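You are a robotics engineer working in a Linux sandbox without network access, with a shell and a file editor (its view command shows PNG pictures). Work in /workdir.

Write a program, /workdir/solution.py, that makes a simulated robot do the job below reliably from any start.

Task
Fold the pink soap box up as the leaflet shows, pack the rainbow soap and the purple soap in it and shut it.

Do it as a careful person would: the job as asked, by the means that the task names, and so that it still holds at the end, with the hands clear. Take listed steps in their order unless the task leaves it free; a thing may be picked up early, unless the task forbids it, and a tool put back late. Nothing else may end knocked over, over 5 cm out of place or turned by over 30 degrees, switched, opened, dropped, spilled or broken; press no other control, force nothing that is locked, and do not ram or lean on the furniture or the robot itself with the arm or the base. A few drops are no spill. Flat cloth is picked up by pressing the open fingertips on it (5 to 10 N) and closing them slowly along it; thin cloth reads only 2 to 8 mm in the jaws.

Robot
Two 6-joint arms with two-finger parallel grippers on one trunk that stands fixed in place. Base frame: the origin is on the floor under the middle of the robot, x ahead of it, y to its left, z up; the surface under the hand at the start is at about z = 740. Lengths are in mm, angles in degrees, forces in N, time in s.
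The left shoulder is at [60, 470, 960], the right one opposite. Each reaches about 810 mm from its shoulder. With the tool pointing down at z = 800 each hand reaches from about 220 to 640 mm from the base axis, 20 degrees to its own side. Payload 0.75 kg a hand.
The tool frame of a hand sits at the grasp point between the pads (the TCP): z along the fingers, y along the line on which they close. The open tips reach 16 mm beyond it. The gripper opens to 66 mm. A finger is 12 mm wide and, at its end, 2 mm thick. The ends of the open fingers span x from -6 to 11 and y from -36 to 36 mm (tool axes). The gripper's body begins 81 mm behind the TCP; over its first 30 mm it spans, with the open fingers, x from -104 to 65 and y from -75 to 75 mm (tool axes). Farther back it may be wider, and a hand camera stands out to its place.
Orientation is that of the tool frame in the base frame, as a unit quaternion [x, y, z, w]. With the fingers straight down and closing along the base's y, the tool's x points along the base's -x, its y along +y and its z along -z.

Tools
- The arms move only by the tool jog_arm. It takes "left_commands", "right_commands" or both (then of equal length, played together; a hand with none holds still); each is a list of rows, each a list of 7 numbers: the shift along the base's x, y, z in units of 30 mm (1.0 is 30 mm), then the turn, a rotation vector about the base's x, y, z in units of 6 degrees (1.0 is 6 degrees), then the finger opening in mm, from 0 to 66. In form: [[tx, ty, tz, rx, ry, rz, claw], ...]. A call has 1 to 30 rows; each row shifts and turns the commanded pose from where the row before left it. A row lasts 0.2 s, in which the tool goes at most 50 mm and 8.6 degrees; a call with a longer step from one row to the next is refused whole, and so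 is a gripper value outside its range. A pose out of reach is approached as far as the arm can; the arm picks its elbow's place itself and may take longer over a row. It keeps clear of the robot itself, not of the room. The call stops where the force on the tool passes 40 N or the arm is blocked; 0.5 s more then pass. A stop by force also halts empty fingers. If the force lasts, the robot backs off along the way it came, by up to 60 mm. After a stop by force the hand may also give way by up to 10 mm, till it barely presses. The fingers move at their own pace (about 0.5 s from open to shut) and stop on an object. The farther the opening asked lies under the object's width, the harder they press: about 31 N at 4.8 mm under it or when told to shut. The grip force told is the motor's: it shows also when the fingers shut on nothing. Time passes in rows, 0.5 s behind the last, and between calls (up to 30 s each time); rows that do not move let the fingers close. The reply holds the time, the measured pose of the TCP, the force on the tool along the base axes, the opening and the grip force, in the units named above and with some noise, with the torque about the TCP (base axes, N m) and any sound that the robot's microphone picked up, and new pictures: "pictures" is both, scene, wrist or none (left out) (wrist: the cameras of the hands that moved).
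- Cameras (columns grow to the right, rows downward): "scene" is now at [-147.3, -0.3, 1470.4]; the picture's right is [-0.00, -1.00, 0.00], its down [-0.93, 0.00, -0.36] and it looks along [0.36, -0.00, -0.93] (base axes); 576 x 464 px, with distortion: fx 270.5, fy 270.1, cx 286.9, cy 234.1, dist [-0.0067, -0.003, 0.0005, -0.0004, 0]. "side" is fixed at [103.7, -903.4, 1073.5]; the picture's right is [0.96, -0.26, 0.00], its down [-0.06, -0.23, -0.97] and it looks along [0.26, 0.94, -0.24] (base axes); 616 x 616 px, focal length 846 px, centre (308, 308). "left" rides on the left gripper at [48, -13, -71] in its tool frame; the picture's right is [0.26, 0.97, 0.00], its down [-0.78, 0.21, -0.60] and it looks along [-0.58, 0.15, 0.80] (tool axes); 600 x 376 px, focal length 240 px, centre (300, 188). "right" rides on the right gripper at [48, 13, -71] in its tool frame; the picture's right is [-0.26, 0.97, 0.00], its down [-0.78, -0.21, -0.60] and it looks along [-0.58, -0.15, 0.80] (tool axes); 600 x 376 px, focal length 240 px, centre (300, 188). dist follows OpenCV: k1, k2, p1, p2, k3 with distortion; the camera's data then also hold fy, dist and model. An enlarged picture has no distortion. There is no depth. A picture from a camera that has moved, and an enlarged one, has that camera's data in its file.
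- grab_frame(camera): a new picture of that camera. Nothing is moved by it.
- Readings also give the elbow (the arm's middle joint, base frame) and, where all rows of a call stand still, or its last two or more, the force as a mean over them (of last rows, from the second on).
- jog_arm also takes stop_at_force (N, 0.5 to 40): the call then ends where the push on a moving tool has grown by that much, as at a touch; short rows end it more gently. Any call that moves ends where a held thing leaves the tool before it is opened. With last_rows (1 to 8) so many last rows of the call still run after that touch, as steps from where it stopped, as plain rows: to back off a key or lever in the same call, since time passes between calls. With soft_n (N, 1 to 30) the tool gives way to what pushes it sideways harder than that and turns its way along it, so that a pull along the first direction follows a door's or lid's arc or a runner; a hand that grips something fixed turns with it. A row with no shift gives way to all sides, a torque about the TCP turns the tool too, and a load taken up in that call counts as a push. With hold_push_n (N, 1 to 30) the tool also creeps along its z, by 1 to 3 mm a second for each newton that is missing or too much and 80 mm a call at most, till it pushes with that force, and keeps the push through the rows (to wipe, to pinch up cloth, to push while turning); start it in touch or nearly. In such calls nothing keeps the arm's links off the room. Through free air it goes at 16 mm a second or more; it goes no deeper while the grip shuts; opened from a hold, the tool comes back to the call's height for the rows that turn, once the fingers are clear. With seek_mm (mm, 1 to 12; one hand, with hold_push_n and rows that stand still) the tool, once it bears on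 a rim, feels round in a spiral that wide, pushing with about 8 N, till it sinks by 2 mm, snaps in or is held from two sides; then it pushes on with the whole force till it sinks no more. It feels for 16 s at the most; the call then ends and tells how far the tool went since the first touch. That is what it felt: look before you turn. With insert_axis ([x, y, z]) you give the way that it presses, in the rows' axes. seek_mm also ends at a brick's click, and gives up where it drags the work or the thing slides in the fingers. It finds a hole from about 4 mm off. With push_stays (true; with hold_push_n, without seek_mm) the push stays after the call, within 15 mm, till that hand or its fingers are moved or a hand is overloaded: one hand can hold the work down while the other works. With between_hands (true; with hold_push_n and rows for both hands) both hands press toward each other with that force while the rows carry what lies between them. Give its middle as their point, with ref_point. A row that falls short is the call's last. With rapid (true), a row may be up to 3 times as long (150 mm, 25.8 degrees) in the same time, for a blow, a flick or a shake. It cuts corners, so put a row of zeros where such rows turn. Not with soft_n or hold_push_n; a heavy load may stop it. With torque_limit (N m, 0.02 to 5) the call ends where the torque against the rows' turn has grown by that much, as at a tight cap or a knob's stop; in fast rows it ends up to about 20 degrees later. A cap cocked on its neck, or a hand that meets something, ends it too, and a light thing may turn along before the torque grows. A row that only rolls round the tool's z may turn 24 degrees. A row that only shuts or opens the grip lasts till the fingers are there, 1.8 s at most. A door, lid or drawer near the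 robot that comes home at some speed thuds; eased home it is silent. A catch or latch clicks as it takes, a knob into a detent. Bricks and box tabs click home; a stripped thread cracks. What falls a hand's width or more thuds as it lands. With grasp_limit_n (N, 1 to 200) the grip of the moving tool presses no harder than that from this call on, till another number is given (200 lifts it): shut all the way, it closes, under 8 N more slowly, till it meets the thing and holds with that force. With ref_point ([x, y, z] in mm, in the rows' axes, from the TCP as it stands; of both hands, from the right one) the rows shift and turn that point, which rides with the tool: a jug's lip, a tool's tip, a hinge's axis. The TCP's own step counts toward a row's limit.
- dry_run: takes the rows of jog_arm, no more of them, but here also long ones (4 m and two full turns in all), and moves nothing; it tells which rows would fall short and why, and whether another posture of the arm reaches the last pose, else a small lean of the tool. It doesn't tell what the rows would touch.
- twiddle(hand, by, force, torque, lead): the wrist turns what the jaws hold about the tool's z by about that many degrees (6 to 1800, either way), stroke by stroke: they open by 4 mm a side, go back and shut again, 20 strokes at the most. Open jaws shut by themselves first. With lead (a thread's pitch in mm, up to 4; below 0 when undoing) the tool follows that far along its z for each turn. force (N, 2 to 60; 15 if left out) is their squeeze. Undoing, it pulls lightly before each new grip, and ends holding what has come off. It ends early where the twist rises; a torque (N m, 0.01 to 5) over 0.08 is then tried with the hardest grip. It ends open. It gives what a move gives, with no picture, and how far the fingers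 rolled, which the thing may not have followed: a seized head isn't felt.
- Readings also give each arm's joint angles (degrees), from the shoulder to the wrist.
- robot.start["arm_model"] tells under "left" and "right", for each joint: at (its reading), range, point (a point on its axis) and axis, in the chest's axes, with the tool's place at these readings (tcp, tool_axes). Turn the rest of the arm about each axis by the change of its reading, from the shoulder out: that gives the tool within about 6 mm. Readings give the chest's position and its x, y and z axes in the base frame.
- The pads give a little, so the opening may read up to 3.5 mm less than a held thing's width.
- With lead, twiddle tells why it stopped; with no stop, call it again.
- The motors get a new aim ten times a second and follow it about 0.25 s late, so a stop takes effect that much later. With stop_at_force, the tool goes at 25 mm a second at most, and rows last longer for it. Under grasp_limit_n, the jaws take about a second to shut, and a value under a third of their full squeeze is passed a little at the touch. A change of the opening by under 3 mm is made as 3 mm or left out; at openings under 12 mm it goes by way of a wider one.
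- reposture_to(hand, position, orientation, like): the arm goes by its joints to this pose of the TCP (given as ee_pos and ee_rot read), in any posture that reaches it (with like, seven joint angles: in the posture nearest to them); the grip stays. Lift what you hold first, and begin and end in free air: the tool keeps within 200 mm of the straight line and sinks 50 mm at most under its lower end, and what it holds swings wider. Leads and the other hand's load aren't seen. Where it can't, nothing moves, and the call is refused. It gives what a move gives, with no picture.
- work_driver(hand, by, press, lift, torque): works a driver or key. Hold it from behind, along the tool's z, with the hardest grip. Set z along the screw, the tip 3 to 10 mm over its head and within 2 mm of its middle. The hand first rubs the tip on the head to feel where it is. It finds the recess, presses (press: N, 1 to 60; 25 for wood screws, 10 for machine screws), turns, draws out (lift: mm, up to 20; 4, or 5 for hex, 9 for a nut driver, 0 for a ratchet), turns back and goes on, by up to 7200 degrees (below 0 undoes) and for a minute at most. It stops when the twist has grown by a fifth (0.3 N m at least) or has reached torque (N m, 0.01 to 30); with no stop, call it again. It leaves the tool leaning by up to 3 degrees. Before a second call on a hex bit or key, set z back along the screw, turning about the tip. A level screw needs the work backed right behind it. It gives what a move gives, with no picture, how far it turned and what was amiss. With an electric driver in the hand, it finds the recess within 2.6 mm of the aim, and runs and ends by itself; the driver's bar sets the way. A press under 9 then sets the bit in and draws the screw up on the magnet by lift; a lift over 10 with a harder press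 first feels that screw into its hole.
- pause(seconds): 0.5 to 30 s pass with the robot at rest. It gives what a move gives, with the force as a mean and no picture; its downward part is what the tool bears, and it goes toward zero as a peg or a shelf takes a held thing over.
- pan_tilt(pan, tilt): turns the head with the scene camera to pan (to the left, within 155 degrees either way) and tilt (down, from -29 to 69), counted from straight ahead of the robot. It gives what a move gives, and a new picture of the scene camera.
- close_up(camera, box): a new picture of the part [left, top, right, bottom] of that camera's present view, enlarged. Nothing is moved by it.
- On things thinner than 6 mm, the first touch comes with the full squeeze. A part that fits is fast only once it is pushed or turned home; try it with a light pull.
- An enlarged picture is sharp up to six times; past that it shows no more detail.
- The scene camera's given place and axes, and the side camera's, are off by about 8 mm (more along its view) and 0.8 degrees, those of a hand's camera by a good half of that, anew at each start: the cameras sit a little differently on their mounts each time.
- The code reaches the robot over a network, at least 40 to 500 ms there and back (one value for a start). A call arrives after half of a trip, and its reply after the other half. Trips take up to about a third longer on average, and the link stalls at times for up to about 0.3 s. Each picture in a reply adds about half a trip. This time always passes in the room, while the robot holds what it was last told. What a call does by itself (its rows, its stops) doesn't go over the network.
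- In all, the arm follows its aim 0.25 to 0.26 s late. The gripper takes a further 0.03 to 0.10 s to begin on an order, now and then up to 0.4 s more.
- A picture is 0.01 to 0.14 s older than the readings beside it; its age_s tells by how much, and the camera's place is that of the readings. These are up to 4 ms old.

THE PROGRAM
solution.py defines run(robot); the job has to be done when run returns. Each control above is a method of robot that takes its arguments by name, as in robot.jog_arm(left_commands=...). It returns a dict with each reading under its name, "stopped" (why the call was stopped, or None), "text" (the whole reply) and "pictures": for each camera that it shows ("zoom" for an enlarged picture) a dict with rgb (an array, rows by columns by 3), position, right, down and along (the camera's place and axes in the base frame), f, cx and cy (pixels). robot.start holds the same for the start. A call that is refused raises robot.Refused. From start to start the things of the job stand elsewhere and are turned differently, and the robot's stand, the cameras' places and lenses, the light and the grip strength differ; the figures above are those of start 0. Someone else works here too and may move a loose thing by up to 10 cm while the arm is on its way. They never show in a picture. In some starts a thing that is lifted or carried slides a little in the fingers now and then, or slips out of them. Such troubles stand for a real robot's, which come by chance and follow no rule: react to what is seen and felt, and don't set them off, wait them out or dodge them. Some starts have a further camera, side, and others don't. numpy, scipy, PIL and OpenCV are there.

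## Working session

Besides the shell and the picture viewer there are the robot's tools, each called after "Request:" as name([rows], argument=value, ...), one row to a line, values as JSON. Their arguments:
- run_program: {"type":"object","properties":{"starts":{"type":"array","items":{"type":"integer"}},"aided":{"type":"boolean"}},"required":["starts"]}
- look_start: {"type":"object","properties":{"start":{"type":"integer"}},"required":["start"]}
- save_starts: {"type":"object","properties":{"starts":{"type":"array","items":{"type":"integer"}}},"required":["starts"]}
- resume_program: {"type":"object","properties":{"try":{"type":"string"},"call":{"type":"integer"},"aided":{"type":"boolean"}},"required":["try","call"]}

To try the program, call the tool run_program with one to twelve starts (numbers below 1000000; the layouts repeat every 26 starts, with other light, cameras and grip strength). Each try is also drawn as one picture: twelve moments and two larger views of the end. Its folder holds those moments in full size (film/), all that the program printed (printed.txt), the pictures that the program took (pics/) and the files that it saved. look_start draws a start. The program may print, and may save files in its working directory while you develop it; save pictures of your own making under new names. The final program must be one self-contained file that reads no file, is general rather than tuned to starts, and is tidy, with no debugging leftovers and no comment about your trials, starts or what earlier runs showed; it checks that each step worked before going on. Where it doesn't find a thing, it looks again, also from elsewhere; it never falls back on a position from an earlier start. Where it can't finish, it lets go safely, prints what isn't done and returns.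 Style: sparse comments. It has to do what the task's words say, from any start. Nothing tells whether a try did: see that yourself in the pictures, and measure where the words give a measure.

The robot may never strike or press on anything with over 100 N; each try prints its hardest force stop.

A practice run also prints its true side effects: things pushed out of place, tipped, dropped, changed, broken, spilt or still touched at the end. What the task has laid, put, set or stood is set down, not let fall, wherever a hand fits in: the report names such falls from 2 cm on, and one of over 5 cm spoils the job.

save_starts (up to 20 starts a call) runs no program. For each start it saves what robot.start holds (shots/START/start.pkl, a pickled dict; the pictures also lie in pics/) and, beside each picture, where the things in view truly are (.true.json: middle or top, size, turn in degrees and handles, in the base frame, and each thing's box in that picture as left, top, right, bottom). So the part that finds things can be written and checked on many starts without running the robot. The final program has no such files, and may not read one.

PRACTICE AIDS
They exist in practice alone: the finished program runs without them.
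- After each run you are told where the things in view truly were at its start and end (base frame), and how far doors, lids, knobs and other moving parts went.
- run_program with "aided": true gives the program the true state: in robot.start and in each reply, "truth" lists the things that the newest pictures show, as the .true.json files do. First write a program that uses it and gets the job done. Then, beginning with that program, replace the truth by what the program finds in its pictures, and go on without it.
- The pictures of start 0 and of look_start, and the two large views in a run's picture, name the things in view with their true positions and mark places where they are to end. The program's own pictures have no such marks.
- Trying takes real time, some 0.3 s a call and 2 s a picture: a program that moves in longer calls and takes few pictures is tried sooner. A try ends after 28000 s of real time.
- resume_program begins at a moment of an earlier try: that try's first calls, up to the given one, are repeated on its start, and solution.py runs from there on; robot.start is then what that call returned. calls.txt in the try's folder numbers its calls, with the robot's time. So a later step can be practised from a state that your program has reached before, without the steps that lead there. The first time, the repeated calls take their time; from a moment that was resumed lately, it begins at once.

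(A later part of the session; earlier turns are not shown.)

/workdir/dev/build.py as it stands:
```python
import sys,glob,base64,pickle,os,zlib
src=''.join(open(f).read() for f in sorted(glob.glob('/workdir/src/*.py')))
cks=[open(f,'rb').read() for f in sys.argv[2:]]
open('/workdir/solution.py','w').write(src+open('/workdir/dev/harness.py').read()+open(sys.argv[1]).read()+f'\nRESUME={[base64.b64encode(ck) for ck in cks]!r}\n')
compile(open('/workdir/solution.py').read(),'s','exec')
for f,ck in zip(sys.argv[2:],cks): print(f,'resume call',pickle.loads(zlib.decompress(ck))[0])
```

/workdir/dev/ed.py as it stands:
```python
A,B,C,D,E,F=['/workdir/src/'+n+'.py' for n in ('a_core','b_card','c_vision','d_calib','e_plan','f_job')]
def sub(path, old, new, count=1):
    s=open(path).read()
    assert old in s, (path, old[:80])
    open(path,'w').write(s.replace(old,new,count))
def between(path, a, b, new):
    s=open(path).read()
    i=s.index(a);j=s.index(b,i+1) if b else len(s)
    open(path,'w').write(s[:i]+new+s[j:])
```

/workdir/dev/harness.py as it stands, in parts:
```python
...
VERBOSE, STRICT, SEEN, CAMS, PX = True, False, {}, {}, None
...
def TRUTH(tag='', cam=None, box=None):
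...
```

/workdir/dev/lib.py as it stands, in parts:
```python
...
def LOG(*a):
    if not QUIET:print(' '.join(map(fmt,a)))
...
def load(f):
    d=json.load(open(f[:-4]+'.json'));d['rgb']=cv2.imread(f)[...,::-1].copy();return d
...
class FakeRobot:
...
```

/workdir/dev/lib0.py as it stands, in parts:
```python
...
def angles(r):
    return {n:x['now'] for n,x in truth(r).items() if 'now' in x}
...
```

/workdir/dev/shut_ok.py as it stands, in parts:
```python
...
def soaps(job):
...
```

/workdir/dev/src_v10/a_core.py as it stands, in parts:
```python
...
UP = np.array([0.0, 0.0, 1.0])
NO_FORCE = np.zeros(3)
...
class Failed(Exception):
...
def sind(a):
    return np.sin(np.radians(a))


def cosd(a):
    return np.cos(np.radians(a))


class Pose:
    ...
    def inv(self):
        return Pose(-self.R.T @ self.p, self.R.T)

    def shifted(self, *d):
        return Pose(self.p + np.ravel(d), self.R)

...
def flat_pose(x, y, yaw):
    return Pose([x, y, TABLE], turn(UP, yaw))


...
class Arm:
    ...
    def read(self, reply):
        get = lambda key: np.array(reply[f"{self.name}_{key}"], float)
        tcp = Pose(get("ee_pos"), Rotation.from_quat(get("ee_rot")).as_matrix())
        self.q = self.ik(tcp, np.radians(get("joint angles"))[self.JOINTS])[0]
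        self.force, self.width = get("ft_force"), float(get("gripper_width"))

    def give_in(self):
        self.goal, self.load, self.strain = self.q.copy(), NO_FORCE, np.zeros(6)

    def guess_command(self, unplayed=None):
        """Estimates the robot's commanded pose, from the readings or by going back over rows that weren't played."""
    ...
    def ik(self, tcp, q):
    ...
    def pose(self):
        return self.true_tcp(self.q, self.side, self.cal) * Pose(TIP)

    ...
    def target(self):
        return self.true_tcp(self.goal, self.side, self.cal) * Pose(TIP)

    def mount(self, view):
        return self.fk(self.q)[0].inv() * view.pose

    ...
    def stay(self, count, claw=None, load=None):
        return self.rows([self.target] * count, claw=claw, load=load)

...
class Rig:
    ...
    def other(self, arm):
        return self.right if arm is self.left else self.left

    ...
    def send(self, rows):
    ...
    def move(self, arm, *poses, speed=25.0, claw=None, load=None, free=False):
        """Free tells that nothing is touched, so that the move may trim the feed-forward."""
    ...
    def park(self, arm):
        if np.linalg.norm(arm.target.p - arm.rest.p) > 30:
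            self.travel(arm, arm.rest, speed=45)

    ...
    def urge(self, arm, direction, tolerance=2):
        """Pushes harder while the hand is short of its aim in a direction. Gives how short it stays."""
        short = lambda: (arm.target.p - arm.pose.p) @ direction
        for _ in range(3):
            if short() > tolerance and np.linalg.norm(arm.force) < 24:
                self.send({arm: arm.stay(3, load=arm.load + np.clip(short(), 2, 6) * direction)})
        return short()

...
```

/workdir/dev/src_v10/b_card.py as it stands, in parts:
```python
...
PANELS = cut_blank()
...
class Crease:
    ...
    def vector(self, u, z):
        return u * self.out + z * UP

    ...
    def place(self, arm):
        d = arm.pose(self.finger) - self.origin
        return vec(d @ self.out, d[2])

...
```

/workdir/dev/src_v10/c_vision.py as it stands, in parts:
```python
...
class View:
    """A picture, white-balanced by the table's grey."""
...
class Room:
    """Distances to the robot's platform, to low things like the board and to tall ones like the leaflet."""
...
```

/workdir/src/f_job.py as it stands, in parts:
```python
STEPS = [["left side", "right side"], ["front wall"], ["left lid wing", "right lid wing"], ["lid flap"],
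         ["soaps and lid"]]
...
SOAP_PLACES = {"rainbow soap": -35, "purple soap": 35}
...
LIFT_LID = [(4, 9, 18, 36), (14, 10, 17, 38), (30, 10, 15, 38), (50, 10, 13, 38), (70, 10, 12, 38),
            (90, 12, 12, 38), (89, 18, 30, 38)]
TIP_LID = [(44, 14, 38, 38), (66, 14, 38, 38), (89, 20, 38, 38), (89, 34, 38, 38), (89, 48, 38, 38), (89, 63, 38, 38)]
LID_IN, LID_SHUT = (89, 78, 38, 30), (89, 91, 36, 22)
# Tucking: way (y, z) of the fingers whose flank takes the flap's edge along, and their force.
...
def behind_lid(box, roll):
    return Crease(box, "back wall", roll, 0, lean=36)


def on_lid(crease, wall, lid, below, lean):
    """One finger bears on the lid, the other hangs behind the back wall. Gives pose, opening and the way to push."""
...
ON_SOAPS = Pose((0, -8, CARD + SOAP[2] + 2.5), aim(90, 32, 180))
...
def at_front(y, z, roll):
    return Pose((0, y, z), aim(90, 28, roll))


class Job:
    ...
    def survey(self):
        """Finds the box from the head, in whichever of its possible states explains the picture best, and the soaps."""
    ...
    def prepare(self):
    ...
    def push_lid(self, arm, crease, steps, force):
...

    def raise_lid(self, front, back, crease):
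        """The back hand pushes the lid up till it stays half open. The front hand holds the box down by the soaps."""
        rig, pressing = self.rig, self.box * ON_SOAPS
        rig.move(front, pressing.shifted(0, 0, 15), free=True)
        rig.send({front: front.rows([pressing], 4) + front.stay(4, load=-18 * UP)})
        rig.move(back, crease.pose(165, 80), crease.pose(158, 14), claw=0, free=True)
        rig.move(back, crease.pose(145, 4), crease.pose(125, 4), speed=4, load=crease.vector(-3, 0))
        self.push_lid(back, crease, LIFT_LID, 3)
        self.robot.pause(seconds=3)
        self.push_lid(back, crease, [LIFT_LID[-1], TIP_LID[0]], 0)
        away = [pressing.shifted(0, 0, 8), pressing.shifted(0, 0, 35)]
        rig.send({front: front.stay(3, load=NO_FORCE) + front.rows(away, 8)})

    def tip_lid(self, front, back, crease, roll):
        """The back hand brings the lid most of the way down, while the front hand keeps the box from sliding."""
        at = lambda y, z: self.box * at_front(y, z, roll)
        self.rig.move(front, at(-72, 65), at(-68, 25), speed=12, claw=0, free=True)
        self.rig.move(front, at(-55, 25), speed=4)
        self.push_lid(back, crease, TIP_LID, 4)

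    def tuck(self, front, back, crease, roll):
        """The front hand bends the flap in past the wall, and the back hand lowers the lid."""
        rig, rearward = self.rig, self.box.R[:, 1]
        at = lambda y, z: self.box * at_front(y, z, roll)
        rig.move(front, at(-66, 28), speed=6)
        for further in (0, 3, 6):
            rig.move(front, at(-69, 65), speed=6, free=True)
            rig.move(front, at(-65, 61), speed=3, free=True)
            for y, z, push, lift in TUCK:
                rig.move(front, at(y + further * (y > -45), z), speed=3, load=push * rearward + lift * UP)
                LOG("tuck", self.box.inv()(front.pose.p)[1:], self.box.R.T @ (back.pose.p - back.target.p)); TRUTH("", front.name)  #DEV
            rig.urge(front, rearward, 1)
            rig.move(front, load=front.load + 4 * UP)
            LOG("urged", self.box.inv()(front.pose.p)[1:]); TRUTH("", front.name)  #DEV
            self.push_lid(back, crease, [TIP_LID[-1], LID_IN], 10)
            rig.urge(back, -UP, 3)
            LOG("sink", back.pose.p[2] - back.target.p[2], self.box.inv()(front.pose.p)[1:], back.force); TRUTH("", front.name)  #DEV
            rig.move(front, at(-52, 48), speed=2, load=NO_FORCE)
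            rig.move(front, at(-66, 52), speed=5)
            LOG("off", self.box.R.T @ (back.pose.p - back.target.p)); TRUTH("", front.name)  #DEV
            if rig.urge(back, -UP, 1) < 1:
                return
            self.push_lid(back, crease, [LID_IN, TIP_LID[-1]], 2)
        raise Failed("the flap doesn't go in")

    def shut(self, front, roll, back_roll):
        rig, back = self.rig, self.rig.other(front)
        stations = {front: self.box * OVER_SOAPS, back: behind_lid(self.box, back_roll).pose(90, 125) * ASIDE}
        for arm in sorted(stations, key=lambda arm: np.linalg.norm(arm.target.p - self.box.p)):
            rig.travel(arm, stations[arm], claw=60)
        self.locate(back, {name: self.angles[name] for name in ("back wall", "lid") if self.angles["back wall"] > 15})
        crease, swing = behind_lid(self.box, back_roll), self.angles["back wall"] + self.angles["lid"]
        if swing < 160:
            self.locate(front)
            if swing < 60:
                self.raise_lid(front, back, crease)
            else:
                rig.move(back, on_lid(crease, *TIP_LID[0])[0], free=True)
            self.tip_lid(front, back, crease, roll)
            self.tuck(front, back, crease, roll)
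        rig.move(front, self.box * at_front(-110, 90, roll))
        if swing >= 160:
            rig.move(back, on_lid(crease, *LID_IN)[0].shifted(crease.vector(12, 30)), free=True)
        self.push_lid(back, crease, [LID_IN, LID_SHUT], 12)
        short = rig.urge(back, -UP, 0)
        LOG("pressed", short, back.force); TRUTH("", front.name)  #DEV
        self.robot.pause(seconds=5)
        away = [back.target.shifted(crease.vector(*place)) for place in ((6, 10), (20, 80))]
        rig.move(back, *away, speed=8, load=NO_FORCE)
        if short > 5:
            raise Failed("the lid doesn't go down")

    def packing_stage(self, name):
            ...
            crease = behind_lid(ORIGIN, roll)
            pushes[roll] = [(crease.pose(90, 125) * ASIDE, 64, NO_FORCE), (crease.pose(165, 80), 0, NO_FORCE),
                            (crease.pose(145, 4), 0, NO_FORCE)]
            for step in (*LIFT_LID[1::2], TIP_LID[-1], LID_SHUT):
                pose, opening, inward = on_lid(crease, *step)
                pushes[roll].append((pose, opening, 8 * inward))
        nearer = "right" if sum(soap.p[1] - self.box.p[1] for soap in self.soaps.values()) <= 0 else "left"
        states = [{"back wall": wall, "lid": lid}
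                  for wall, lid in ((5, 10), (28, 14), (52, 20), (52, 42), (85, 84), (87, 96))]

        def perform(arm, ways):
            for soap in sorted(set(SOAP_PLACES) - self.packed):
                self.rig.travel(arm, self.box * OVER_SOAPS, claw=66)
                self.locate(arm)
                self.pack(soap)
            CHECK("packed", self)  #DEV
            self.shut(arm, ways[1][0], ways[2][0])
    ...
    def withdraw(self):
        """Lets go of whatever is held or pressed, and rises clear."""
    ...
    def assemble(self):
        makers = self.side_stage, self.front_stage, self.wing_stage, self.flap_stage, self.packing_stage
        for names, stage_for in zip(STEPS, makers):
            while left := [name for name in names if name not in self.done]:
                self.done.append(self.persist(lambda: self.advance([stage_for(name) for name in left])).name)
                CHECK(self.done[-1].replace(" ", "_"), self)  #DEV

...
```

```bash
cd /workdir && ls runs/104_start382/pics/*.png | head -32 | sed 's/.*\///' | tr '\n' ' '; cat runs/104_start382/pics/$(ls runs/104_start382/pics | grep left.json | sed -n 3p); sed -n 1,40p src/c_vision.py
cat > dev/e30.py <<'EOF'
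from ed import *
sub(F, '''LID_IN, LID_SHUT =''', '''WALL_ARC = 30  # how far from its crease the back wall is pushed where the lid's crease has given instead
LID_IN, LID_SHUT =''')
between(F, '''    def raise_lid(self''', '''    def tip_lid(self''', '''    def press_soaps(self, front):
        pressing = self.box * ON_SOAPS
        self.rig.move(front, pressing.shifted(0, 0, 15), free=True)
        self.rig.send({front: front.rows([pressing], 4) + front.stay(4, load=-18 * UP)})

    def leave_soaps(self, front):
        away = [(self.box * ON_SOAPS).shifted(0, 0, rise) for rise in (8, 35)]
        self.rig.send({front: front.stay(3, load=NO_FORCE) + front.rows(away, 8)})

    def brace(self, front, roll):
        """The front hand stands before the box to keep it from sliding."""
        at = lambda y, z: self.box * at_front(y, z, roll)
        self.rig.move(front, at(-72, 65), at(-68, 25), speed=12, claw=0, free=True)
        self.rig.move(front, at(-55, 25), speed=4)

    def raise_lid(self, front, back, crease):
        """The back hand pushes the lid up till it stays half open. The front hand holds the box down by the soaps."""
        rig = self.rig
        self.press_soaps(front)
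        rig.move(back, crease.pose(165, 80), crease.pose(158, 14), claw=0, free=True)
        rig.move(back, crease.pose(145, 4), crease.pose(125, 4), speed=4, load=crease.vector(-3, 0))
        self.push_lid(back, crease, LIFT_LID, 3)
        if back.pose.p[2] - back.target.p[2] > 5:
            rig.move(back, back.pose.shifted(crease.vector(45, 25)), speed=8, load=NO_FORCE)
            raise Failed("the lid buckles")
        self.robot.pause(seconds=3)
        self.push_lid(back, crease, [LIFT_LID[-1], TIP_LID[0]], 0)
        self.leave_soaps(front)

    def raise_wall(self, front, back, crease, roll):
        """Under a lid that has buckled, the shut fingers fold up the back wall itself."""
        rig = self.rig

        def swing(start, end):
            rows = []
            for a in np.linspace(start, end, 9):
                u, z = 36 * cosd(a) + 4 + 2 * sind(a), min(WALL_ARC, 36 * sind(a) - 6)
                rows += back.rows([crease.pose(u - 0.2 * (36 * sind(a) - z), z, 40)], 4, load=crease.vector(-6, 3 * cosd(a)))
            rig.send({back: rows})
            LOG("wall", end, crease.place(back), back.pose.p - back.target.p, back.force); TRUTH("", back.name)  #DEV

        self.press_soaps(front)
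        rig.move(back, crease.pose(135, 90), crease.pose(125, 12), claw=0, free=True)
        rig.move(back, crease.pose(70, 5), crease.pose(40, 4, 40), speed=6, load=crease.vector(-3, 0))
        LOG("under", crease.place(back), back.force); TRUTH("", back.name)  #DEV
        swing(20, 55)
        self.leave_soaps(front)
        self.brace(front, roll)
        swing(55, 92)
        rig.urge(back, -crease.out)
        LOG("wall up", crease.place(back), back.force); TRUTH("", back.name)  #DEV
        self.robot.pause(seconds=6)
        rig.move(back, crease.pose(45, 20), speed=6, load=NO_FORCE)
        rig.move(back, crease.pose(80, 40), on_lid(crease, *TIP_LID[0])[0], speed=15)
        LOG("wall left"); TRUTH("", back.name)  #DEV

''')
between(F, '''    def tip_lid(self''', '''    def tuck(self''', '')
sub(F, '''            if swing < 60:
                self.raise_lid(front, back, crease)
            else:
                rig.move(back, on_lid(crease, *TIP_LID[0])[0], free=True)
            self.tip_lid(front, back, crease, roll)
''', '''            if self.angles["back wall"] < 38 and self.angles["lid"] > 30:
                self.raise_wall(front, back, crease, roll)
            else:
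                if swing < 60:
                    self.raise_lid(front, back, crease)
                else:
                    rig.move(back, on_lid(crease, *TIP_LID[0])[0], free=True)
                self.brace(front, roll)
            self.push_lid(back, crease, TIP_LID, 4)
''')
sub(F, '''((5, 10), (28, 14), (52, 20), (52, 42), (85, 84), (87, 96))]''', '''((5, 10), (28, 14), (15, 45), (52, 20), (52, 42), (85, 84), (87, 96))]''')
sub(F, '''for name in ("back wall", "lid") if self.angles["back wall"] > 15})
        crease, swing = behind_lid(self.box, back_roll), self.angles["back wall"] + self.angles["lid"]''',
'''for name in ("back wall", "lid") if swing() > 30})
        crease = behind_lid(self.box, back_roll)''')
sub(F, '''        rig, back = self.rig, self.rig.other(front)
        stations =''', '''        rig, back = self.rig, self.rig.other(front)
        swing = lambda: self.angles["back wall"] + self.angles["lid"]
        stations =''')
s=open(F).read()
s=s.replace('if swing < 160:','if swing() < 160:').replace('if swing < 60:','if swing() < 60:').replace('if swing >= 160:','if swing() >= 160:')
open(F,'w').write(s)
EOF
cd dev && python3 e30.py && cd .. && diff dev/src_v10/f_job.py src/f_job.py | head -150
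```

```text
000_left.png 000_right.png 000_scene.png 000_side.png 004_scene.png 005_zoom.png 008_left.png 009_left.png 011_left.png 014_left.png 016_left.png 019_left.png 021_left.png 024_left.png 028_right.png 029_right.png 031_right.png 034_right.png 036_right.png 039_right.png 041_right.png 044_right.png 047_right.png 049_scene.png 050_zoom.png 054_left.png 063_scene.png 064_zoom.png 068_left.png 077_scene.png 078_zoom.png 082_left.png {"position": [227.1, 190.3, 947.8], "right": [0.577, 0.8164, -0.0204], "down": [0.6168, -0.4194, 0.6661], "along": [0.5353, -0.3969, -0.7456], "f": 240.3, "cx": 300.0, "cy": 188.0, "age_s": 0.082}

FITS = []  #DEV
def sample(image, uv):
    uv = uv.astype(np.float32)
    return cv2.remap(image.astype(np.float32), uv[..., 0], uv[..., 1], cv2.INTER_LINEAR, borderValue=(np.nan,) * 4)


def chroma(rgb):
    r, g, b = np.moveaxis(np.log(rgb + 8), -1, 0)
    return r + b - 2 * g, r - b


class View:
    """A picture, white-balanced by the table's grey."""

    def __init__(self, picture, grey=None):
        self.rgb, self.f = picture["rgb"], picture["f"]
        self.centre = vec(picture["cx"], picture["cy"]) - 0.5
        axes = np.stack([picture["right"], picture["down"], picture["along"]], 1)
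        self.pose = Pose(picture["position"], Rotation.from_matrix(axes).as_matrix())
        smooth = cv2.GaussianBlur(self.rgb * np.float32(1 if grey is None else 150 / grey), (0, 0), 0.7)
        self.light = smooth.mean(2)
        self.red = smooth[..., 0] + smooth[..., 2] - 2 * smooth[..., 1]
        self.magenta, self.warm = chroma(cv2.blur(smooth, (3, 3)))
        least = np.interp(self.rgb[..., 0], (225, 250), (0.15, 0.06))  # overexposed card is paler
        self.pink = (self.magenta > least) & (self.warm > 0.03) & (self.light > 35)
        self.card = np.where(self.pink, 1.0, np.where(self.light < 70, 0.0, -1.0))

    def hide(self, mask):
        self.light[mask] = self.pink[mask] = self.card[mask] = 0

    def hide_platform(self):
        edge = self.project([(PLATFORM[0] + 45, 0, PLATFORM[1])])[0, 1]
        self.hide((np.arange(len(self.light))[:, None] > edge) & (self.light < 105) & ~self.pink)

    def hide_fingers(self, hand, opening):
        """The fingers mirror the card's colour."""
        points = hand_points(round(opening), 999)
        points = points[(points[:, 2] > -90) & (points[:, 0] < 29) & (np.abs(points[:, 1]) < 70)]
21a22
> WALL_ARC = 30  # how far from its crease the back wall is pushed where the lid's crease has given instead
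640a642,656
>     def press_soaps(self, front):
>         pressing = self.box * ON_SOAPS
>         self.rig.move(front, pressing.shifted(0, 0, 15), free=True)
>         self.rig.send({front: front.rows([pressing], 4) + front.stay(4, load=-18 * UP)})
> 
>     def leave_soaps(self, front):
>         away = [(self.box * ON_SOAPS).shifted(0, 0, rise) for rise in (8, 35)]
>         self.rig.send({front: front.stay(3, load=NO_FORCE) + front.rows(away, 8)})
> 
>     def brace(self, front, roll):
>         """The front hand stands before the box to keep it from sliding."""
>         at = lambda y, z: self.box * at_front(y, z, roll)
>         self.rig.move(front, at(-72, 65), at(-68, 25), speed=12, claw=0, free=True)
>         self.rig.move(front, at(-55, 25), speed=4)
> 
643,645c659,660
<         rig, pressing = self.rig, self.box * ON_SOAPS
<         rig.move(front, pressing.shifted(0, 0, 15), free=True)
<         rig.send({front: front.rows([pressing], 4) + front.stay(4, load=-18 * UP)})
---
>         rig = self.rig
>         self.press_soaps(front)
648a664,666
>         if back.pose.p[2] - back.target.p[2] > 5:
>             rig.move(back, back.pose.shifted(crease.vector(45, 25)), speed=8, load=NO_FORCE)
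>             raise Failed("the lid buckles")
651,652c669
<         away = [pressing.shifted(0, 0, 8), pressing.shifted(0, 0, 35)]
<         rig.send({front: front.stay(3, load=NO_FORCE) + front.rows(away, 8)})
---
>         self.leave_soaps(front)
654,659c671,696
<     def tip_lid(self, front, back, crease, roll):
<         """The back hand brings the lid most of the way down, while the front hand keeps the box from sliding."""
<         at = lambda y, z: self.box * at_front(y, z, roll)
<         self.rig.move(front, at(-72, 65), at(-68, 25), speed=12, claw=0, free=True)
<         self.rig.move(front, at(-55, 25), speed=4)
<         self.push_lid(back, crease, TIP_LID, 4)
---
>     def raise_wall(self, front, back, crease, roll):
>         """Under a lid that has buckled, the shut fingers fold up the back wall itself."""
>         rig = self.rig
> 
>         def swing(start, end):
>             rows = []
>             for a in np.linspace(start, end, 9):
>                 u, z = 36 * cosd(a) + 4 + 2 * sind(a), min(WALL_ARC, 36 * sind(a) - 6)
>                 rows += back.rows([crease.pose(u - 0.2 * (36 * sind(a) - z), z, 40)], 4, load=crease.vector(-6, 3 * cosd(a)))
>             rig.send({back: rows})
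>             LOG("wall", end, crease.place(back), back.pose.p - back.target.p, back.force); TRUTH("", back.name)  #DEV
> 
>         self.press_soaps(front)
>         rig.move(back, crease.pose(135, 90), crease.pose(125, 12), claw=0, free=True)
>         rig.move(back, crease.pose(70, 5), crease.pose(40, 4, 40), speed=6, load=crease.vector(-3, 0))
>         LOG("under", crease.place(back), back.force); TRUTH("", back.name)  #DEV
>         swing(20, 55)
>         self.leave_soaps(front)
>         self.brace(front, roll)
>         swing(55, 92)
>         rig.urge(back, -crease.out)
>         LOG("wall up", crease.place(back), back.force); TRUTH("", back.name)  #DEV
>         self.robot.pause(seconds=6)
>         rig.move(back, crease.pose(45, 20), speed=6, load=NO_FORCE)
>         rig.move(back, crease.pose(80, 40), on_lid(crease, *TIP_LID[0])[0], speed=15)
>         LOG("wall left"); TRUTH("", back.name)  #DEV
687a725
>         swing = lambda: self.angles["back wall"] + self.angles["lid"]
691,693c729,731
<         self.locate(back, {name: self.angles[name] for name in ("back wall", "lid") if self.angles["back wall"] > 15})
<         crease, swing = behind_lid(self.box, back_roll), self.angles["back wall"] + self.angles["lid"]
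<         if swing < 160:
---
>         self.locate(back, {name: self.angles[name] for name in ("back wall", "lid") if swing() > 30})
>         crease = behind_lid(self.box, back_roll)
>         if swing() < 160:
695,696c733,734
<             if swing < 60:
<                 self.raise_lid(front, back, crease)
---
>             if self.angles["back wall"] < 38 and self.angles["lid"] > 30:
>                 self.raise_wall(front, back, crease, roll)
698,699c736,741
<                 rig.move(back, on_lid(crease, *TIP_LID[0])[0], free=True)
<             self.tip_lid(front, back, crease, roll)
---
>                 if swing() < 60:
>                     self.raise_lid(front, back, crease)
>                 else:
>                     rig.move(back, on_lid(crease, *TIP_LID[0])[0], free=True)
>                 self.brace(front, roll)
>             self.push_lid(back, crease, TIP_LID, 4)
702c744
<         if swing >= 160:
---
>         if swing() >= 160:
728c770
<                   for wall, lid in ((5, 10), (28, 14), (52, 20), (52, 42), (85, 84), (87, 96))]
---
>                   for wall, lid in ((5, 10), (28, 14), (15, 45), (52, 20), (52, 42), (85, 84), (87, 96))]
```

```bash
cd /workdir && cat > dev/e31.py <<'EOF'
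from ed import *
sub(F, '''WALL_ARC = 30  # how far from its crease the back wall is pushed where the lid's crease has given instead
''', '')
between(F, '''        def swing(start, end):''', '''            LOG("wall", end''', '''        def swing(start, end):
            arc = [crease.pose(36 * cosd(a) + 2, 36 * sind(a) - 6, 40) for a in np.linspace(start, end, 8)]
            rig.move(back, *arc, speed=4, load=crease.vector(-6, 3 * cosd(end)))
''')
EOF
cd dev && python3 e31.py && cd .. && cat > dev/offcal.py <<'EOF'
exec(open('/workdir/dev/lib.py').read())
def MORE(*a):pass
import zlib
pics=sorted(f for f in glob.glob('/workdir/runs/104_start382/pics/*.png') if '/000_' not in f)
job=Job(FakeRobot(382));rig=job.rig
mounts={a:a.mount(View(job.robot.start['pictures'][a.name])) for a in rig.arms}
def nxt(kind):
    f=next(f for f in pics if f.endswith(kind+'.png'));pics.remove(f);return load(f)
def send(rows):
    for a in rows:a.q=a.goal.copy();a.width=a.claw
rig.send=send
def grab(arm):
    v=View(nxt(arm.name),rig.grey.get(arm.name))
    q,e=arm.ik(v.pose*mounts[arm].inv(),arm.q);print('  dq',np.degrees(q-arm.q),e);arm.q=q;return v
rig.grab=grab
job.robot.pan_tilt=lambda **k:{'pictures':{'scene':nxt('scene')}}
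job.robot.close_up=lambda **k:{'pictures':{'zoom':nxt('zoom')}}
job.prepare()
print(job.box.p,job.box.yaw,job.scene_error)
pickle.dump(([a.cal for a in rig.arms],rig.grey,job.scene_error,job.rig.room.on_table),open('/workdir/dev/cal382.pkl','wb'))
EOF
time python3 dev/offcal.py; ls -la dev/cal382.pkl; grep -n "on_table" src/*.py
```

```text
find_box 0.93 [258.0 120.0 -78.0]
soap rainbow soap 12 [ 388.9 -157.3  767. ] 21.0
soap purple soap 8 [361.3 -63.3 767. ] 13.0
  dq [-0.  -0.1  0.3 -0.2 -0.4 -0.1] 0.006174163142488771
  dq [-0.  0. -0.  0. -0. -0.] 7.594225508440715e-05
shot left 183 [  7.5 -10.2  -1.6] [152.  145.8 131.4]
  dq [-0.   0.4  0.2  0.6 -0.3 -0.9] 1.736062627699359e-05
shot left 56 [50.1 -4.4  1.5] [138.7 131.3 113.4]
  dq [-0.3  0.3  0.1  0.3  0.4 -0.4] 0.019231536092940146
shot left 221 [ 32.4 -19.1  11.5] [143.9 139.1 127. ]
  dq [ 0.1  0.1 -0.1  0.1 -0.3 -0.1] 0.0018514016949366119
shot left 177 [ 17.5 -18.3   5.4] [147.8 140.4 123.8]
  dq [-0.  -0.  -0.1 -0.2  0.1  0.2] 0.0030420016814947976
shot left 163 [20.4  4.  -7.4] [147.  141.7 127.5]
  dq [ 0.5  0.1 -0.1 -0.3  0.1  0.6] 0.01296667210651839
shot left 32 [-17.1   5.3  11.1] [171.5 165.2 151.1]
  dq [-0.1  0.   0.1 -0.4  0.2  0. ] 0.0063113504609676845
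shot left 162 [ 7.3 -9.7 -2.3] [143.1 138.5 125.5]
  dq [-0.1  0.1  0.  -0.1 -0.2 -0.3] 0.0038584146421664447
  dq [ 0.   0.  -0.1 -0.   0.   0. ] 0.0003661039930532911
shot right 174 [ 18.8 -17.6   1.3] [136.  134.9 124.4]
  dq [-0.1  0.3 -0.4 -0.2 -0.1  0. ] 0.005927502967364187
shot right 180 [ 13.1 -20.    0.9] [135.3 133.9 122.9]
  dq [ 0.2 -0.1  0.  -0.2 -0.   0.4] 0.002661983903087189
shot right 223 [ 15.3 -21.   -0.5] [132.9 131.4 121. ]
  dq [-0.   0.3 -0.4 -0.2 -0.  -0. ] 0.004086928248113923
shot right 189 [ 16.6 -19.2   1.1] [124.9 123.7 113.7]
  dq [-0.2 -0.   0.2  0.4 -0.4 -0.2] 0.013092711828858062
shot right 161 [ 20.1 -18.3   1.9] [132.3 130.8 119.4]
  dq [-0.2 -0.2  0.5 -0.4 -0.3  0.1] 0.013504352465663219
shot right 160 [ 15.4 -15.7   1.5] [134.3 132.9 122.6]
  dq [-0.4  0.2 -0.3  0.1 -0.  -1.1] 0.01895541695689069
shot right 117 [12.4  2.8 -5.7] [136.1 134.9 124.1]
  dq [ 0.   0.4 -1.1 -0.   0.7  0.3] 5.158054658012355e-05
shot right 174 [ 18.9 -20.    1.2] [135.5 134.1 124. ]
calib 13 224.5 [273.3 104.  740. ] -79.7 [[ 2.4  0.3 -0.1 -4.9 -1.8 -1.4 -0.1 -0.1 -0.1 -0.1 -0.  -0.  -0.1 -0.1 -2.6 -1.9 -2.8  0.2  0.3  0. ] [ 0.1 -0.9  0.6  0.9 -0.5 -0.1 -0.  -0.1 -0.1 -0.1 -0.1 -0.   0.1  0.   1.7 -0.9  5.   0.1  0.2 -0. ]] [ 0.1  0.3 -0.4  0.1  0.2 -1.  -0.7  1.1 -0.  -1.6  1.1  1.9 -0.5 -0.3 -0.2  0.9]
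find_box 0.92 [273.0 105.0 -77.5]
soap rainbow soap 11 [ 402.1 -173.9  767. ] 21.0
soap purple soap 8 [374.3 -79.5 767. ] 13.0
[273.3 104.  740. ] -79.67710260771189 [-13.1  16.6   0. ]
-rw-r--r-- 1 agent agent 14988 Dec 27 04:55 dev/cal382.pkl
src/c_vision.py:145:            on_table = view.pose.p + rays * (TABLE - view.pose.p[2]) / rays[:, 2:]
src/c_vision.py:146:            polygons.append((on_table[:, :2] - near)[:, ::-1] / cell + half)
src/c_vision.py:272:    def __init__(self, view, box, angles, soaps, on_table):
src/c_vision.py:273:        self.on_table = on_table
src/c_vision.py:295:        edge = (self.on_table[:, :1] + 0.27 * np.abs(self.on_table[:, 1:2] - y)).min(0) - 10
src/f_job.py:107:        on_table = self.rig.room.on_table if self.done else self.box(card_points({}))
src/f_job.py:108:        self.rig.room = Room(view, self.box, self.angles, seen.values(), on_table)
real	0m19.793s
user	0m20.257s
sys	0m0.552s
```

```bash
cd /workdir && python3 - <<'EOF'
import base64
blob=base64.b64encode(open('dev/cal382.pkl','rb').read())
open('dev/x382.py','w').write(f'''
def experiment(job):
    rig = job.rig
    cals, rig.grey, job.scene_error, on_table = pickle.loads(base64.b64decode({blob!r}))
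    for arm, cal in zip(rig.arms, cals):
        arm.cal = cal
        arm.read(PX.start); arm.give_in(); arm.guess_command(); arm.claw = round(arm.width)
    job.box = flat_pose(345, 88, -3)
    job.angles = {{**{{n: 90 for n in PANELS if "side" in n or "ear" in n or "wing" in n}}, "front wall": 89, "wall top": 85, "inner wall": 95, "lid flap": 60, "back wall": 6, "lid": 8}}
    job.done = ["measuring"] + [n for names in STEPS[:-1] for n in names]
    job.packed = set(SOAP_PLACES)
    rig.room = Room.__new__(Room); rig.room.on_table = on_table
    back = rig.left
    crease = behind_lid(job.box, -90)
    LOG("finger", [job.box.inv()(back.pose((0, y, 0))) for y in (-32, 32)], job.box.inv()(rig.right.pose.p), "plan", job.box.inv()(on_lid(crease, *LIFT_LID[-1])[0]((0, 32, 0))), back.pose.p - on_lid(crease, *LIFT_LID[-1])[0].p)
    room, rig.room = rig.room, None
    rig.move(back, back.pose.shifted(crease.vector(45, 25)), speed=8, load=NO_FORCE)
    TRUTH("backed", "left")
    job.withdraw()
    for arm in rig.arms: rig.park(arm)
    rig.room = room
    job.states = [{{"back wall": wall, "lid": lid}} for wall, lid in ((5, 10), (28, 14), (15, 45), (52, 20), (52, 42), (85, 84), (87, 96))]
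    job.survey()
    LOG("angles", job.angles, job.packed)
    global TRIES
    try:
        job.assemble()
    finally:
        for arm in job.rig.arms: job.rig.park(arm)
        TRUTH("final", "left")
TROUBLES = []
def GIVE_UP():
    TROUBLES.append(1)
    if len(TROUBLES) > 1: raise Quit
''')
EOF
python3 dev/build.py dev/x382.py
```

```text
(no output)
```

Request:
resume_program(try="104_start382", call=487, aided=true)

```text
start 382: the program ran to its end; ended at 1115 s after 6 calls; force stops 0; side effects: none; picture: runs/107_start382/film.png
truly, at the start (base frame, mm): pink soap box middle [274.0, 105.0, 741.0], turned -79.0 degrees; rainbow soap middle [395.0, -175.0, 758.0], turned 19.0 degrees; pink soap box inside top [275.0, 105.0, 743.0], turned -79.0 degrees; purple soap middle [371.0, -82.0, 758.0], turned 12.0 degrees; soap board middle [383.0, -129.0, 743.0], turned 15.0 degrees; pink soap box right back ear middle [361.0, 16.0, 741.0], turned to 0.0 degrees (shut 90.0, open 0.0); pink soap box right side middle [294.0, 2.0, 741.0], turned to 0.0 degrees (shut 90.0, open 0.0); pink soap box right lid wing middle [426.0, 38.0, 741.0], turned to 0.0 degrees (shut 90.0, open 0.0); pink soap box front wall middle [205.0, 91.0, 741.0], turned to -0.0 degrees (shut 90.0, open 0.0); pink soap box back wall middle [342.0, 118.0, 741.0], turned to -0.0 degrees (shut 90.0, open 0.0); pink soap box right front ear middle [225.0, -11.0, 741.0], turned to 0.0 degrees (shut 90.0, open 0.0); pink soap box wall top middle [184.0, 87.0, 741.0], turned to -0.0 degrees (shut 90.0, open 0.0); pink soap box inner wall middle [164.0, 83.0, 741.0], turned to -0.0 degrees (shut 90.0, open 0.0); pink soap box left side middle [253.0, 207.0, 741.0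], turned to 0.0 degrees (shut 90.0, open 0.0); pink soap box lid middle [405.0, 131.0, 741.0], turned to -0.0 degrees (shut 90.0, open 0.0); pink soap box left back ear middle [321.0, 220.0, 741.0], turned to 0.0 degrees (shut 90.0, open 0.0)
truly, at the end (base frame, mm): pink soap box middle [335.0, 62.0, 741.0], turned -2.0 degrees; rainbow soap middle [296.0, 60.0, 755.0], turned -91.0 degrees; pink soap box inside top [335.0, 64.0, 743.0], turned -2.0 degrees; purple soap middle [372.0, 52.0, 755.0], turned 92.0 degrees; pink soap box lid flap middle [338.0, 178.0, 851.0], turned to 61.7 degrees (shut 90.0, open 0.0); pink soap box lid middle [338.0, 167.0, 797.0], turned to 43.6 degrees (shut 90.0, open 0.0); pink soap box right lid wing middle [420.0, 154.0, 805.0], turned to 90.4 degrees (shut 90.0, open 0.0); pink soap box left lid wing middle [257.0, 158.0, 805.0], turned to 96.4 degrees (shut 90.0, open 0.0); soap board middle [383.0, -128.0, 743.0], turned 15.0 degrees; pink soap box back wall middle [337.0, 131.0, 748.0], turned to 21.9 degrees (shut 90.0, open 0.0); pink soap box right back ear middle [403.0, 111.0, 760.0], turned to 84.9 degrees (shut 90.0, open 0.0); pink soap box left back ear middle [270.0, 115.0, 760.0], turned to 83.8 degrees (shut 90.0, open 0.0)
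truly, parts that move: pink soap box right back ear turns from 90 (shut) to 0 (open) degrees: 0 at the start, 0 to 93.8 on the way, 84.9 at the end; pink soap box right side turns from 90 (shut) to 0 (open) degrees: 0 at the start, 0 to 88.1 on the way, 88.1 at the end; pink soap box right lid wing turns from 90 (shut) to 0 (open) degrees: 0 at the start, 0 to 90.4 on the way, 90.4 at the end; pink soap box front wall turns from 90 (shut) to 0 (open) degrees: -0 at the start, -0 to 89.1 on the way, 89.1 at the end; pink soap box back wall turns from 90 (shut) to 0 (open) degrees: -0 at the start, -0 to 42.9 on the way, 21.9 at the end; pink soap box right front ear turns from 90 (shut) to 0 (open) degrees: 0 at the start, 0 to 0 on the way, 0 at the end; pink soap box wall top turns from 90 (shut) to 0 (open) degrees: -0 at the start, -0 to 82.7 on the way, 82.7 at the end; pink soap box inner wall turns from 90 (shut) to 0 (open) degrees: -0 at the start, -0 to 96.1 on the way, 96.1 at the end
EXC ['measuring', 'left side', 'right side', 'front wall', 'left lid wing', 'right lid wing', 'lid flap']
```

```bash
cd /workdir; cut -c1-330 runs/106_start382/log.txt
```

```text
cut: runs/106_start382/log.txt: No such file or directory
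```

```bash
cd /workdir; cut -c1-330 runs/107_start382/log.txt; cat runs/107_start382/calls.txt | tail -7
```

```text
#0 finger [[ -0.5  29.3 105.9] [-0.6 78.7 65.2]] [-3.3 -6.6 31.7] plan [ 0.  86.8 58.5] [-0.9 -7.6  7.4]
#2 backed {WT:82.7 IW:96.1 FW:89.1 LF:61.7 LID:63.1 LS:88.1 BW:28.9 LBE:83.9 RS:88.1 LLW:96.4 RBE:84.9} at [345.  88.  -3.   0.]
#5 LAG left [ -9.    4.  -18.8]
#6 LAG right [-15.8 -22.  -55.5]
#6 Traceback (most recent call last):
  File "solution.py", line 2193, in run
    experiment(job)
    ~~~~~~~~~~^^^^^
  File "solution.py", line 2221, in experiment
    for arm in rig.arms: rig.park(arm)
                         ~~~~~~~~^^^^^
  File "solution.py", line 441, in park
    self.travel(arm, arm.rest, speed=45)
    ~~~~~~~~~~~^^^^^^^^^^^^^^^^^^^^^^^^^
  File "solution.py", line 437, in travel
    self.move(arm, *route, *then, speed=speed, claw=claw, free=True)
    ~~~~~~~~~^^^^^^^^^^^^^^^^^^^^^^^^^^^^^^^^^^^^^^^^^^^^^^^^^^^^^^^
  File "solution.py", line 415, in move
    raise Failed(f"the {arm.name} hand is held up")
<run_path>.Failed: the right hand is held up

#6 end t 1115 real 39
487 1101.5 s pause
488 1103.5 s jog_arm
489 1103.6 s grab_frame
490 1104.8 s jog_arm
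491 1107.9 s jog_arm
492 1110.5 s jog_arm
493 1115.4 s jog_arm
```

```bash
cd /workdir && python3 - <<'EOF'
s=open('dev/x382.py').read()
s=s.replace('''    room, rig.room = rig.room, None
''','''    room, rig.room = rig.room, None
    rig.right.rows([rig.right.target.shifted(0, 0, 3)]); rig.right.rows([rig.right.target.shifted(0, 0, -3)], load=-18 * UP)
    back.rows([back.target.shifted(0, 0, -7)], load=crease.vector(-3, -1))
''')
open('dev/x382.py','w').write(s)
EOF
python3 dev/build.py dev/x382.py
```

```text
(no output)
```

Request:
resume_program(try="104_start382", call=487, aided=true)

```text
start 382: the program ran to its end; ended at 1336 s after 108 calls; force stops 2, the hardest at 47 N; side effects: none; picture: runs/108_start382/film.png
truly, at the start (base frame, mm): pink soap box middle [274.0, 105.0, 741.0], turned -79.0 degrees; rainbow soap middle [395.0, -175.0, 758.0], turned 19.0 degrees; pink soap box inside top [275.0, 105.0, 743.0], turned -79.0 degrees; purple soap middle [371.0, -82.0, 758.0], turned 12.0 degrees; soap board middle [383.0, -129.0, 743.0], turned 15.0 degrees; pink soap box right back ear middle [361.0, 16.0, 741.0], turned to 0.0 degrees (shut 90.0, open 0.0); pink soap box right side middle [294.0, 2.0, 741.0], turned to 0.0 degrees (shut 90.0, open 0.0); pink soap box right lid wing middle [426.0, 38.0, 741.0], turned to 0.0 degrees (shut 90.0, open 0.0); pink soap box front wall middle [205.0, 91.0, 741.0], turned to -0.0 degrees (shut 90.0, open 0.0); pink soap box back wall middle [342.0, 118.0, 741.0], turned to -0.0 degrees (shut 90.0, open 0.0); pink soap box right front ear middle [225.0, -11.0, 741.0], turned to 0.0 degrees (shut 90.0, open 0.0); pink soap box wall top middle [184.0, 87.0, 741.0],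 turned to -0.0 degrees (shut 90.0, open 0.0); pink soap box inner wall middle [164.0, 83.0, 741.0], turned to -0.0 degrees (shut 90.0, open 0.0); pink soap box left side middle [253.0, 207.0, 741.0], turned to 0.0 degrees (shut 90.0, open 0.0); pink soap box lid middle [405.0, 131.0, 741.0], turned to -0.0 degrees (shut 90.0, open 0.0); pink soap box left back ear middle [321.0, 220.0, 741.0], turned to 0.0 degrees (shut 90.0, open 0.0)
truly, at the end (base frame, mm): pink soap box middle [309.0, 108.0, 741.0], turned 178.0 degrees; rainbow soap middle [344.0, 97.0, 755.0], turned 98.0 degrees; pink soap box inside top [309.0, 106.0, 743.0], turned 178.0 degrees; purple soap middle [276.0, 99.0, 755.0], turned -97.0 degrees; pink soap box wall top middle [311.0, 157.0, 777.0], turned to 94.2 degrees (shut 90.0, open 0.0); pink soap box front wall middle [311.0, 160.0, 760.0], turned to 89.2 degrees (shut 90.0, open 0.0); pink soap box inner wall middle [311.0, 153.0, 759.0], turned to 84.6 degrees (shut 90.0, open 0.0); soap board middle [384.0, -134.0, 743.0], turned 13.0 degrees; pink soap box left side middle [396.0, 105.0, 760.0], turned to 90.2 degrees (shut 90.0, open 0.0); pink soap box right side middle [223.0, 111.0, 760.0], turned to 89.5 degrees (shut 90.0, open 0.0)
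truly, parts that move: pink soap box right back ear turns from 90 (shut) to 0 (open) degrees: 0 at the start, 0 to 104.3 on the way, 84.9 at the end; pink soap box right side turns from 90 (shut) to 0 (open) degrees: 0 at the start, 0 to 89.5 on the way, 89.5 at the end; pink soap box right lid wing turns from 90 (shut) to 0 (open) degrees: 0 at the start, 0 to 91.2 on the way, 87 at the end; pink soap box front wall turns from 90 (shut) to 0 (open) degrees: -0 at the start, -0 to 91 on the way, 89.2 at the end; pink soap box back wall turns from 90 (shut) to 0 (open) degrees: -0 at the start, -0 to 65.8 on the way, 37.1 at the end; pink soap box right front ear turns from 90 (shut) to 0 (open) degrees: 0 at the start, 0 to 89.4 on the way, 89.4 at the end; pink soap box wall top turns from 90 (shut) to 0 (open) degrees: -0 at the start, -0 to 94.2 on the way, 94.2 at the end; pink soap box inner wall turns from 90 (shut) to 0 (open) degrees: -0 at the start, -0 to 96.1 on the way, 84.6 at the end
QUIT ['measuring', 'left side', 'right side', 'front wall', 'left lid wing', 'right lid wing', 'lid flap']
```

```bash
cd /workdir; cut -c1-330 $(ls -d runs/1*_start382 | tail -1)/log.txt
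```

```text
#0 finger [[ -0.5  29.3 105.9] [-0.6 78.7 65.2]] [-3.3 -6.6 31.7] plan [ 0.  86.8 58.5] [-0.9 -7.6  7.4]
#2 backed {LF:61.7 WT:82.7 IW:96.1 FW:89.1 LID:42.1 LS:88.1 BW:23.0 LBE:83.9 RS:88.1 RBE:84.9 LLW:96.4} at [345.  88.  -3.   0.]
#8 find_box 0.52 [342 78.0 -15.0]
#8 find_box 0.65 [342 84.0 -6.0]
#8 find_box 0.82 [345 87.0 -3.0]
#8 find_box 0.69 [339 105 0.0]
#8 find_box 0.82 [342 150 3.0]
#8 find_box 0.87 [348 183 -3.0]
#8 find_box 0.87 [345 183 0.0]
#8 states [[7180 27.2 38.0] [7365 28.6 38.2] [7346 26.1 41.0] [7353 29.9 37.0] [5663 51.8 52.9] [5312 86.2 74.7] [5283 86.4 88.1]]
#8 soap rainbow soap 8 [308.6  93.7 767. ] -93.0
#8 soap purple soap 3 [380.3  83.7 767. ] 91.0
#8 survey {RLW:91.2} err [-2.6  2.9  1.8]
#8 angles {left side:90 left lid wing:90 left front ear:90 left back ear:90 right side:90 right lid wing:90 right front ear:90 right back ear:90 front wall:89 wall top:85 inner wall:95 lid flap:60 back wall:28.6 lid:38.2} {'rainbow soap'}
#8 plan soaps and lid here 0.43 there [320.   80.   -1.2] 0.45 0.14
#8 do soaps and lid [342.4  90.9  -1.2] 0.43 right [[[[27 180] 90] None] [90 None] [-90 None]]
#10 locate right [[83 0.99] [83 0.99]] [ 1.1 -2.5] {}  |  err [-1.6  0.5 -0.6]
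#10 grip 0.00 left 0.0 -4.6
#13 soap purple soap 5 [383.3  79.2 767. ] 89.0 | err [-0.7 -2.8  0. ] -1.0
#15 soap grip 49.2
#18 locate left [[23 0.73] [22 0.87]] [-1.2 -2.1] {}  |  err [-1.7 -1.6 -0.3]
#22 soap purple soap 5 [373.8  90.8 766.9] 86.7 | err [-1.2 -1.2 -0.1] -1.3
#22 == packed t 1156 real 113
#25 locate left [[160 1.00] [155 1.00]] [ 2.4 -0.4] {back wall:13.3 lid:34.9}  |  {LF:56.7 RFE:89.4 LID:32.1 BW:16.4} err [ 1.7 -3.  -0.9] at [343.  89.  -3.   0.]
#26 locate right [[67 0.98] [76 0.98]] [-2.8  1.9] {}  |  err [-1.1 -1.1 -0.6]
#30 under [38.1  7.8] [-3.5  4.3  5.2] |  {LID:56.5 LF:66.2}
#32 wall 55 [20.  26.4] [ 0.1 -2.6  2.9] [-1.   6.4 -0.2] |  {BW:62.2 LID:43.4 RBE:86.3 LBE:86.3 LF:61.9}
#35 LAG right [ 1.6  6.5 12.5]
#37 wall 92 [ 0.3 31.9] [-1.  -0.3  1.9] [-4.7 13.2  9.2] |  {WT:89.1 IW:89.8 FW:90.4 BW:59.9} at [341.  67.  -5.   0.]
#38 wall up [ 0.3 31.9] [-4.7 13.2  9.2] | 
#42 wall left |  {FW:89.1 BW:32.2 RBE:84.9 LBE:83.9}
#45 lid [89 63 38 38] [ 7.2  0.7 15.6] 64.4 |  {LID:71.0 BW:59.5 RBE:104 LBE:107 LLW:95.0 RLW:87.9} at [346.  59.  -9.   0.]
#48 LAG right [  1.5  -4.7 -10.1]
#49 LAG right [-0.7 -2.4 -7.3]
#50 tuck [-60.9  55.9] [ 4.7 -2.7  5.1] |  {LBE:108 RS:89.1} at [345.  45.  -7.   0.]
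#52 tuck [-57.7  46.7] [ 4.8 -2.9  5.1] |  {LF:78.9}
#54 tuck [-53.7  41.4] [ 4.9 -2.6  5.1] |  {LF:92.9 RLW:87.0}
#56 tuck [-46.3  37.6] [ 5.2 -2.4  5.1] |  {LF:112 BW:58.0 LBE:107}
#59 urged [-37.3  42.8] |  {LF:130}
#61 STOP stopped in row 4 (left hand): the force on the tool passed its limit at 47 N (the readings True
#62 TROUBLE stopped in row 4 (left hand): the force on the tool passed its limit at 47 N (the readings are from after the stop); the commanded pose is now the measured one |  {LF:139 BW:55.9 LBE:96.2 RBE:95.0} at [348.  40.  -6.   0.]
#66 LAG left [-4.5  0.1 -5.9]
#69 find_box 0.39 [336 18.0 -27.6]
#69 find_box 0.46 [345 24.0 -12.6]
#69 find_box 0.60 [345 27.0 -12.6]
#69 find_box 0.80 [345 33.0 -0.63]
#69 find_box 0.66 [348 72.0 -3.6]
#69 find_box 0.78 [351 111 -3.6]
#69 find_box 0.81 [351 114 -3.6]
#69 states [[3333 0 38.2] [6216 39.7 34.7] [6241 38.1 36.4] [6236 38.8 35.5] [4500 69.4 17.3] [4199 84.8 93.4] [4149 86.7 86.0]]
#69 soap rainbow soap 8 [309.5  41.1 767. ] -83.0
#69 soap purple soap 3 [375.7  40.2 767. ] 82.0
#69 survey {LF:78.3 LID:42.7 BW:32.1 LBE:83.9 RBE:84.9} err [-2.3  0.5  1.3] at [347.  37.  -4.   0.]
#69 plan soaps and lid here inf there [ 300.    80.  -182.7] 1.6 0.40
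#69 slide [left right side 1 25] [[345 37.5 -2.7] [340 120 -42.7]] 7
#71 locate left [[187 0.95] [187 0.95]] [-6.  -2.9] {}  |  {BW:27.3} err [ 0.7  1.6 -1.4] at [338.  33.  -1.   0.]
#72 carry 1.9
#75 locate left [[152 0.95] [154 0.95]] [-0.9  0. ] {}  |  err [ 2.1  0.  -1.3] at [337. 120. -41.   0.]
#75 plan soaps and lid here inf there [ 300.    80.  -182.3] 1.5 0.23
#75 slide [left left side -1 0] [[339 120 -42.3] [300 80.0 178]] 16
#77 locate left [[58 0.46] [75 0.46]] [0. 0.] {}  |  err [ 2.1  0.  -1.3]
#79 locate left [[77 0.92] [63 0.97]] [-0.4  1.6] {}  |  err [ 1.7  1.7 -0.9]
#81 carry 1.9
#85 locate left [[75 0.61] [76 0.61]] [0. 0.] {}  |  {LS:90.3 LID:41.7} err [ 0.  -1.  -1.3] at [300.  81. 179.   0.]
#87 locate left [[89 0.89] [84 0.91]] [-0.2  3.1] {}  |  err [-0.2  2.1 -1.8]
#88 plan soaps and lid here 1.2 there [ 300.   100.  -182.8] 1.3 0.13
#88 do soaps and lid [299.8  83.1 177.2] 1.2 left [[[[0 0] 90] None] [-90 None] [90 None]]
#88 == packed t 1290 real 467
#92 locate right [[90 1.00] [83 1.00]] [ 1.2 -0.5] {back wall:24.3 lid:46.4}  |  err [ 1.   1.6 -0.4]
#93 locate left [[75 0.98] [71 0.98]] [ 0.4 -0.7] {}  |  err [ 1.3  0.9 -1.1]
#97 under [37.   9.6] [ -6.2 -13.2   9.9] |  {BW:23.9 LID:55.2}
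#99 wall 55 [18.8 25.7] [-1.8  3.9  2.2] [ 0.5 -2.  -6.7] |  {BW:65.8 LID:43.4 LBE:87.7 RBE:87.3}
#102 LAG left [ 3.9 -4.6 14. ]
#103 STOP stopped in row 3 (left hand): the force on the tool passed its limit at 40 N (the readings True
#104 TROUBLE stopped in row 3 (left hand): the force on the tool passed its limit at 40 N (the readings are from after the stop); the commanded pose is now the measured one |  {WT:94.2 LID:42.0 IW:84.6 BW:39.1 RBE:84.9 LBE:85.1} at [309. 106. 179.   0.]
#106 LAG left [ -1.    4.6 -10.6]
#107 LAG right [-0.3 10.9  1.7]
#108 final at [309. 108. 178.   0.]
#108 end t 1336 real 576
```

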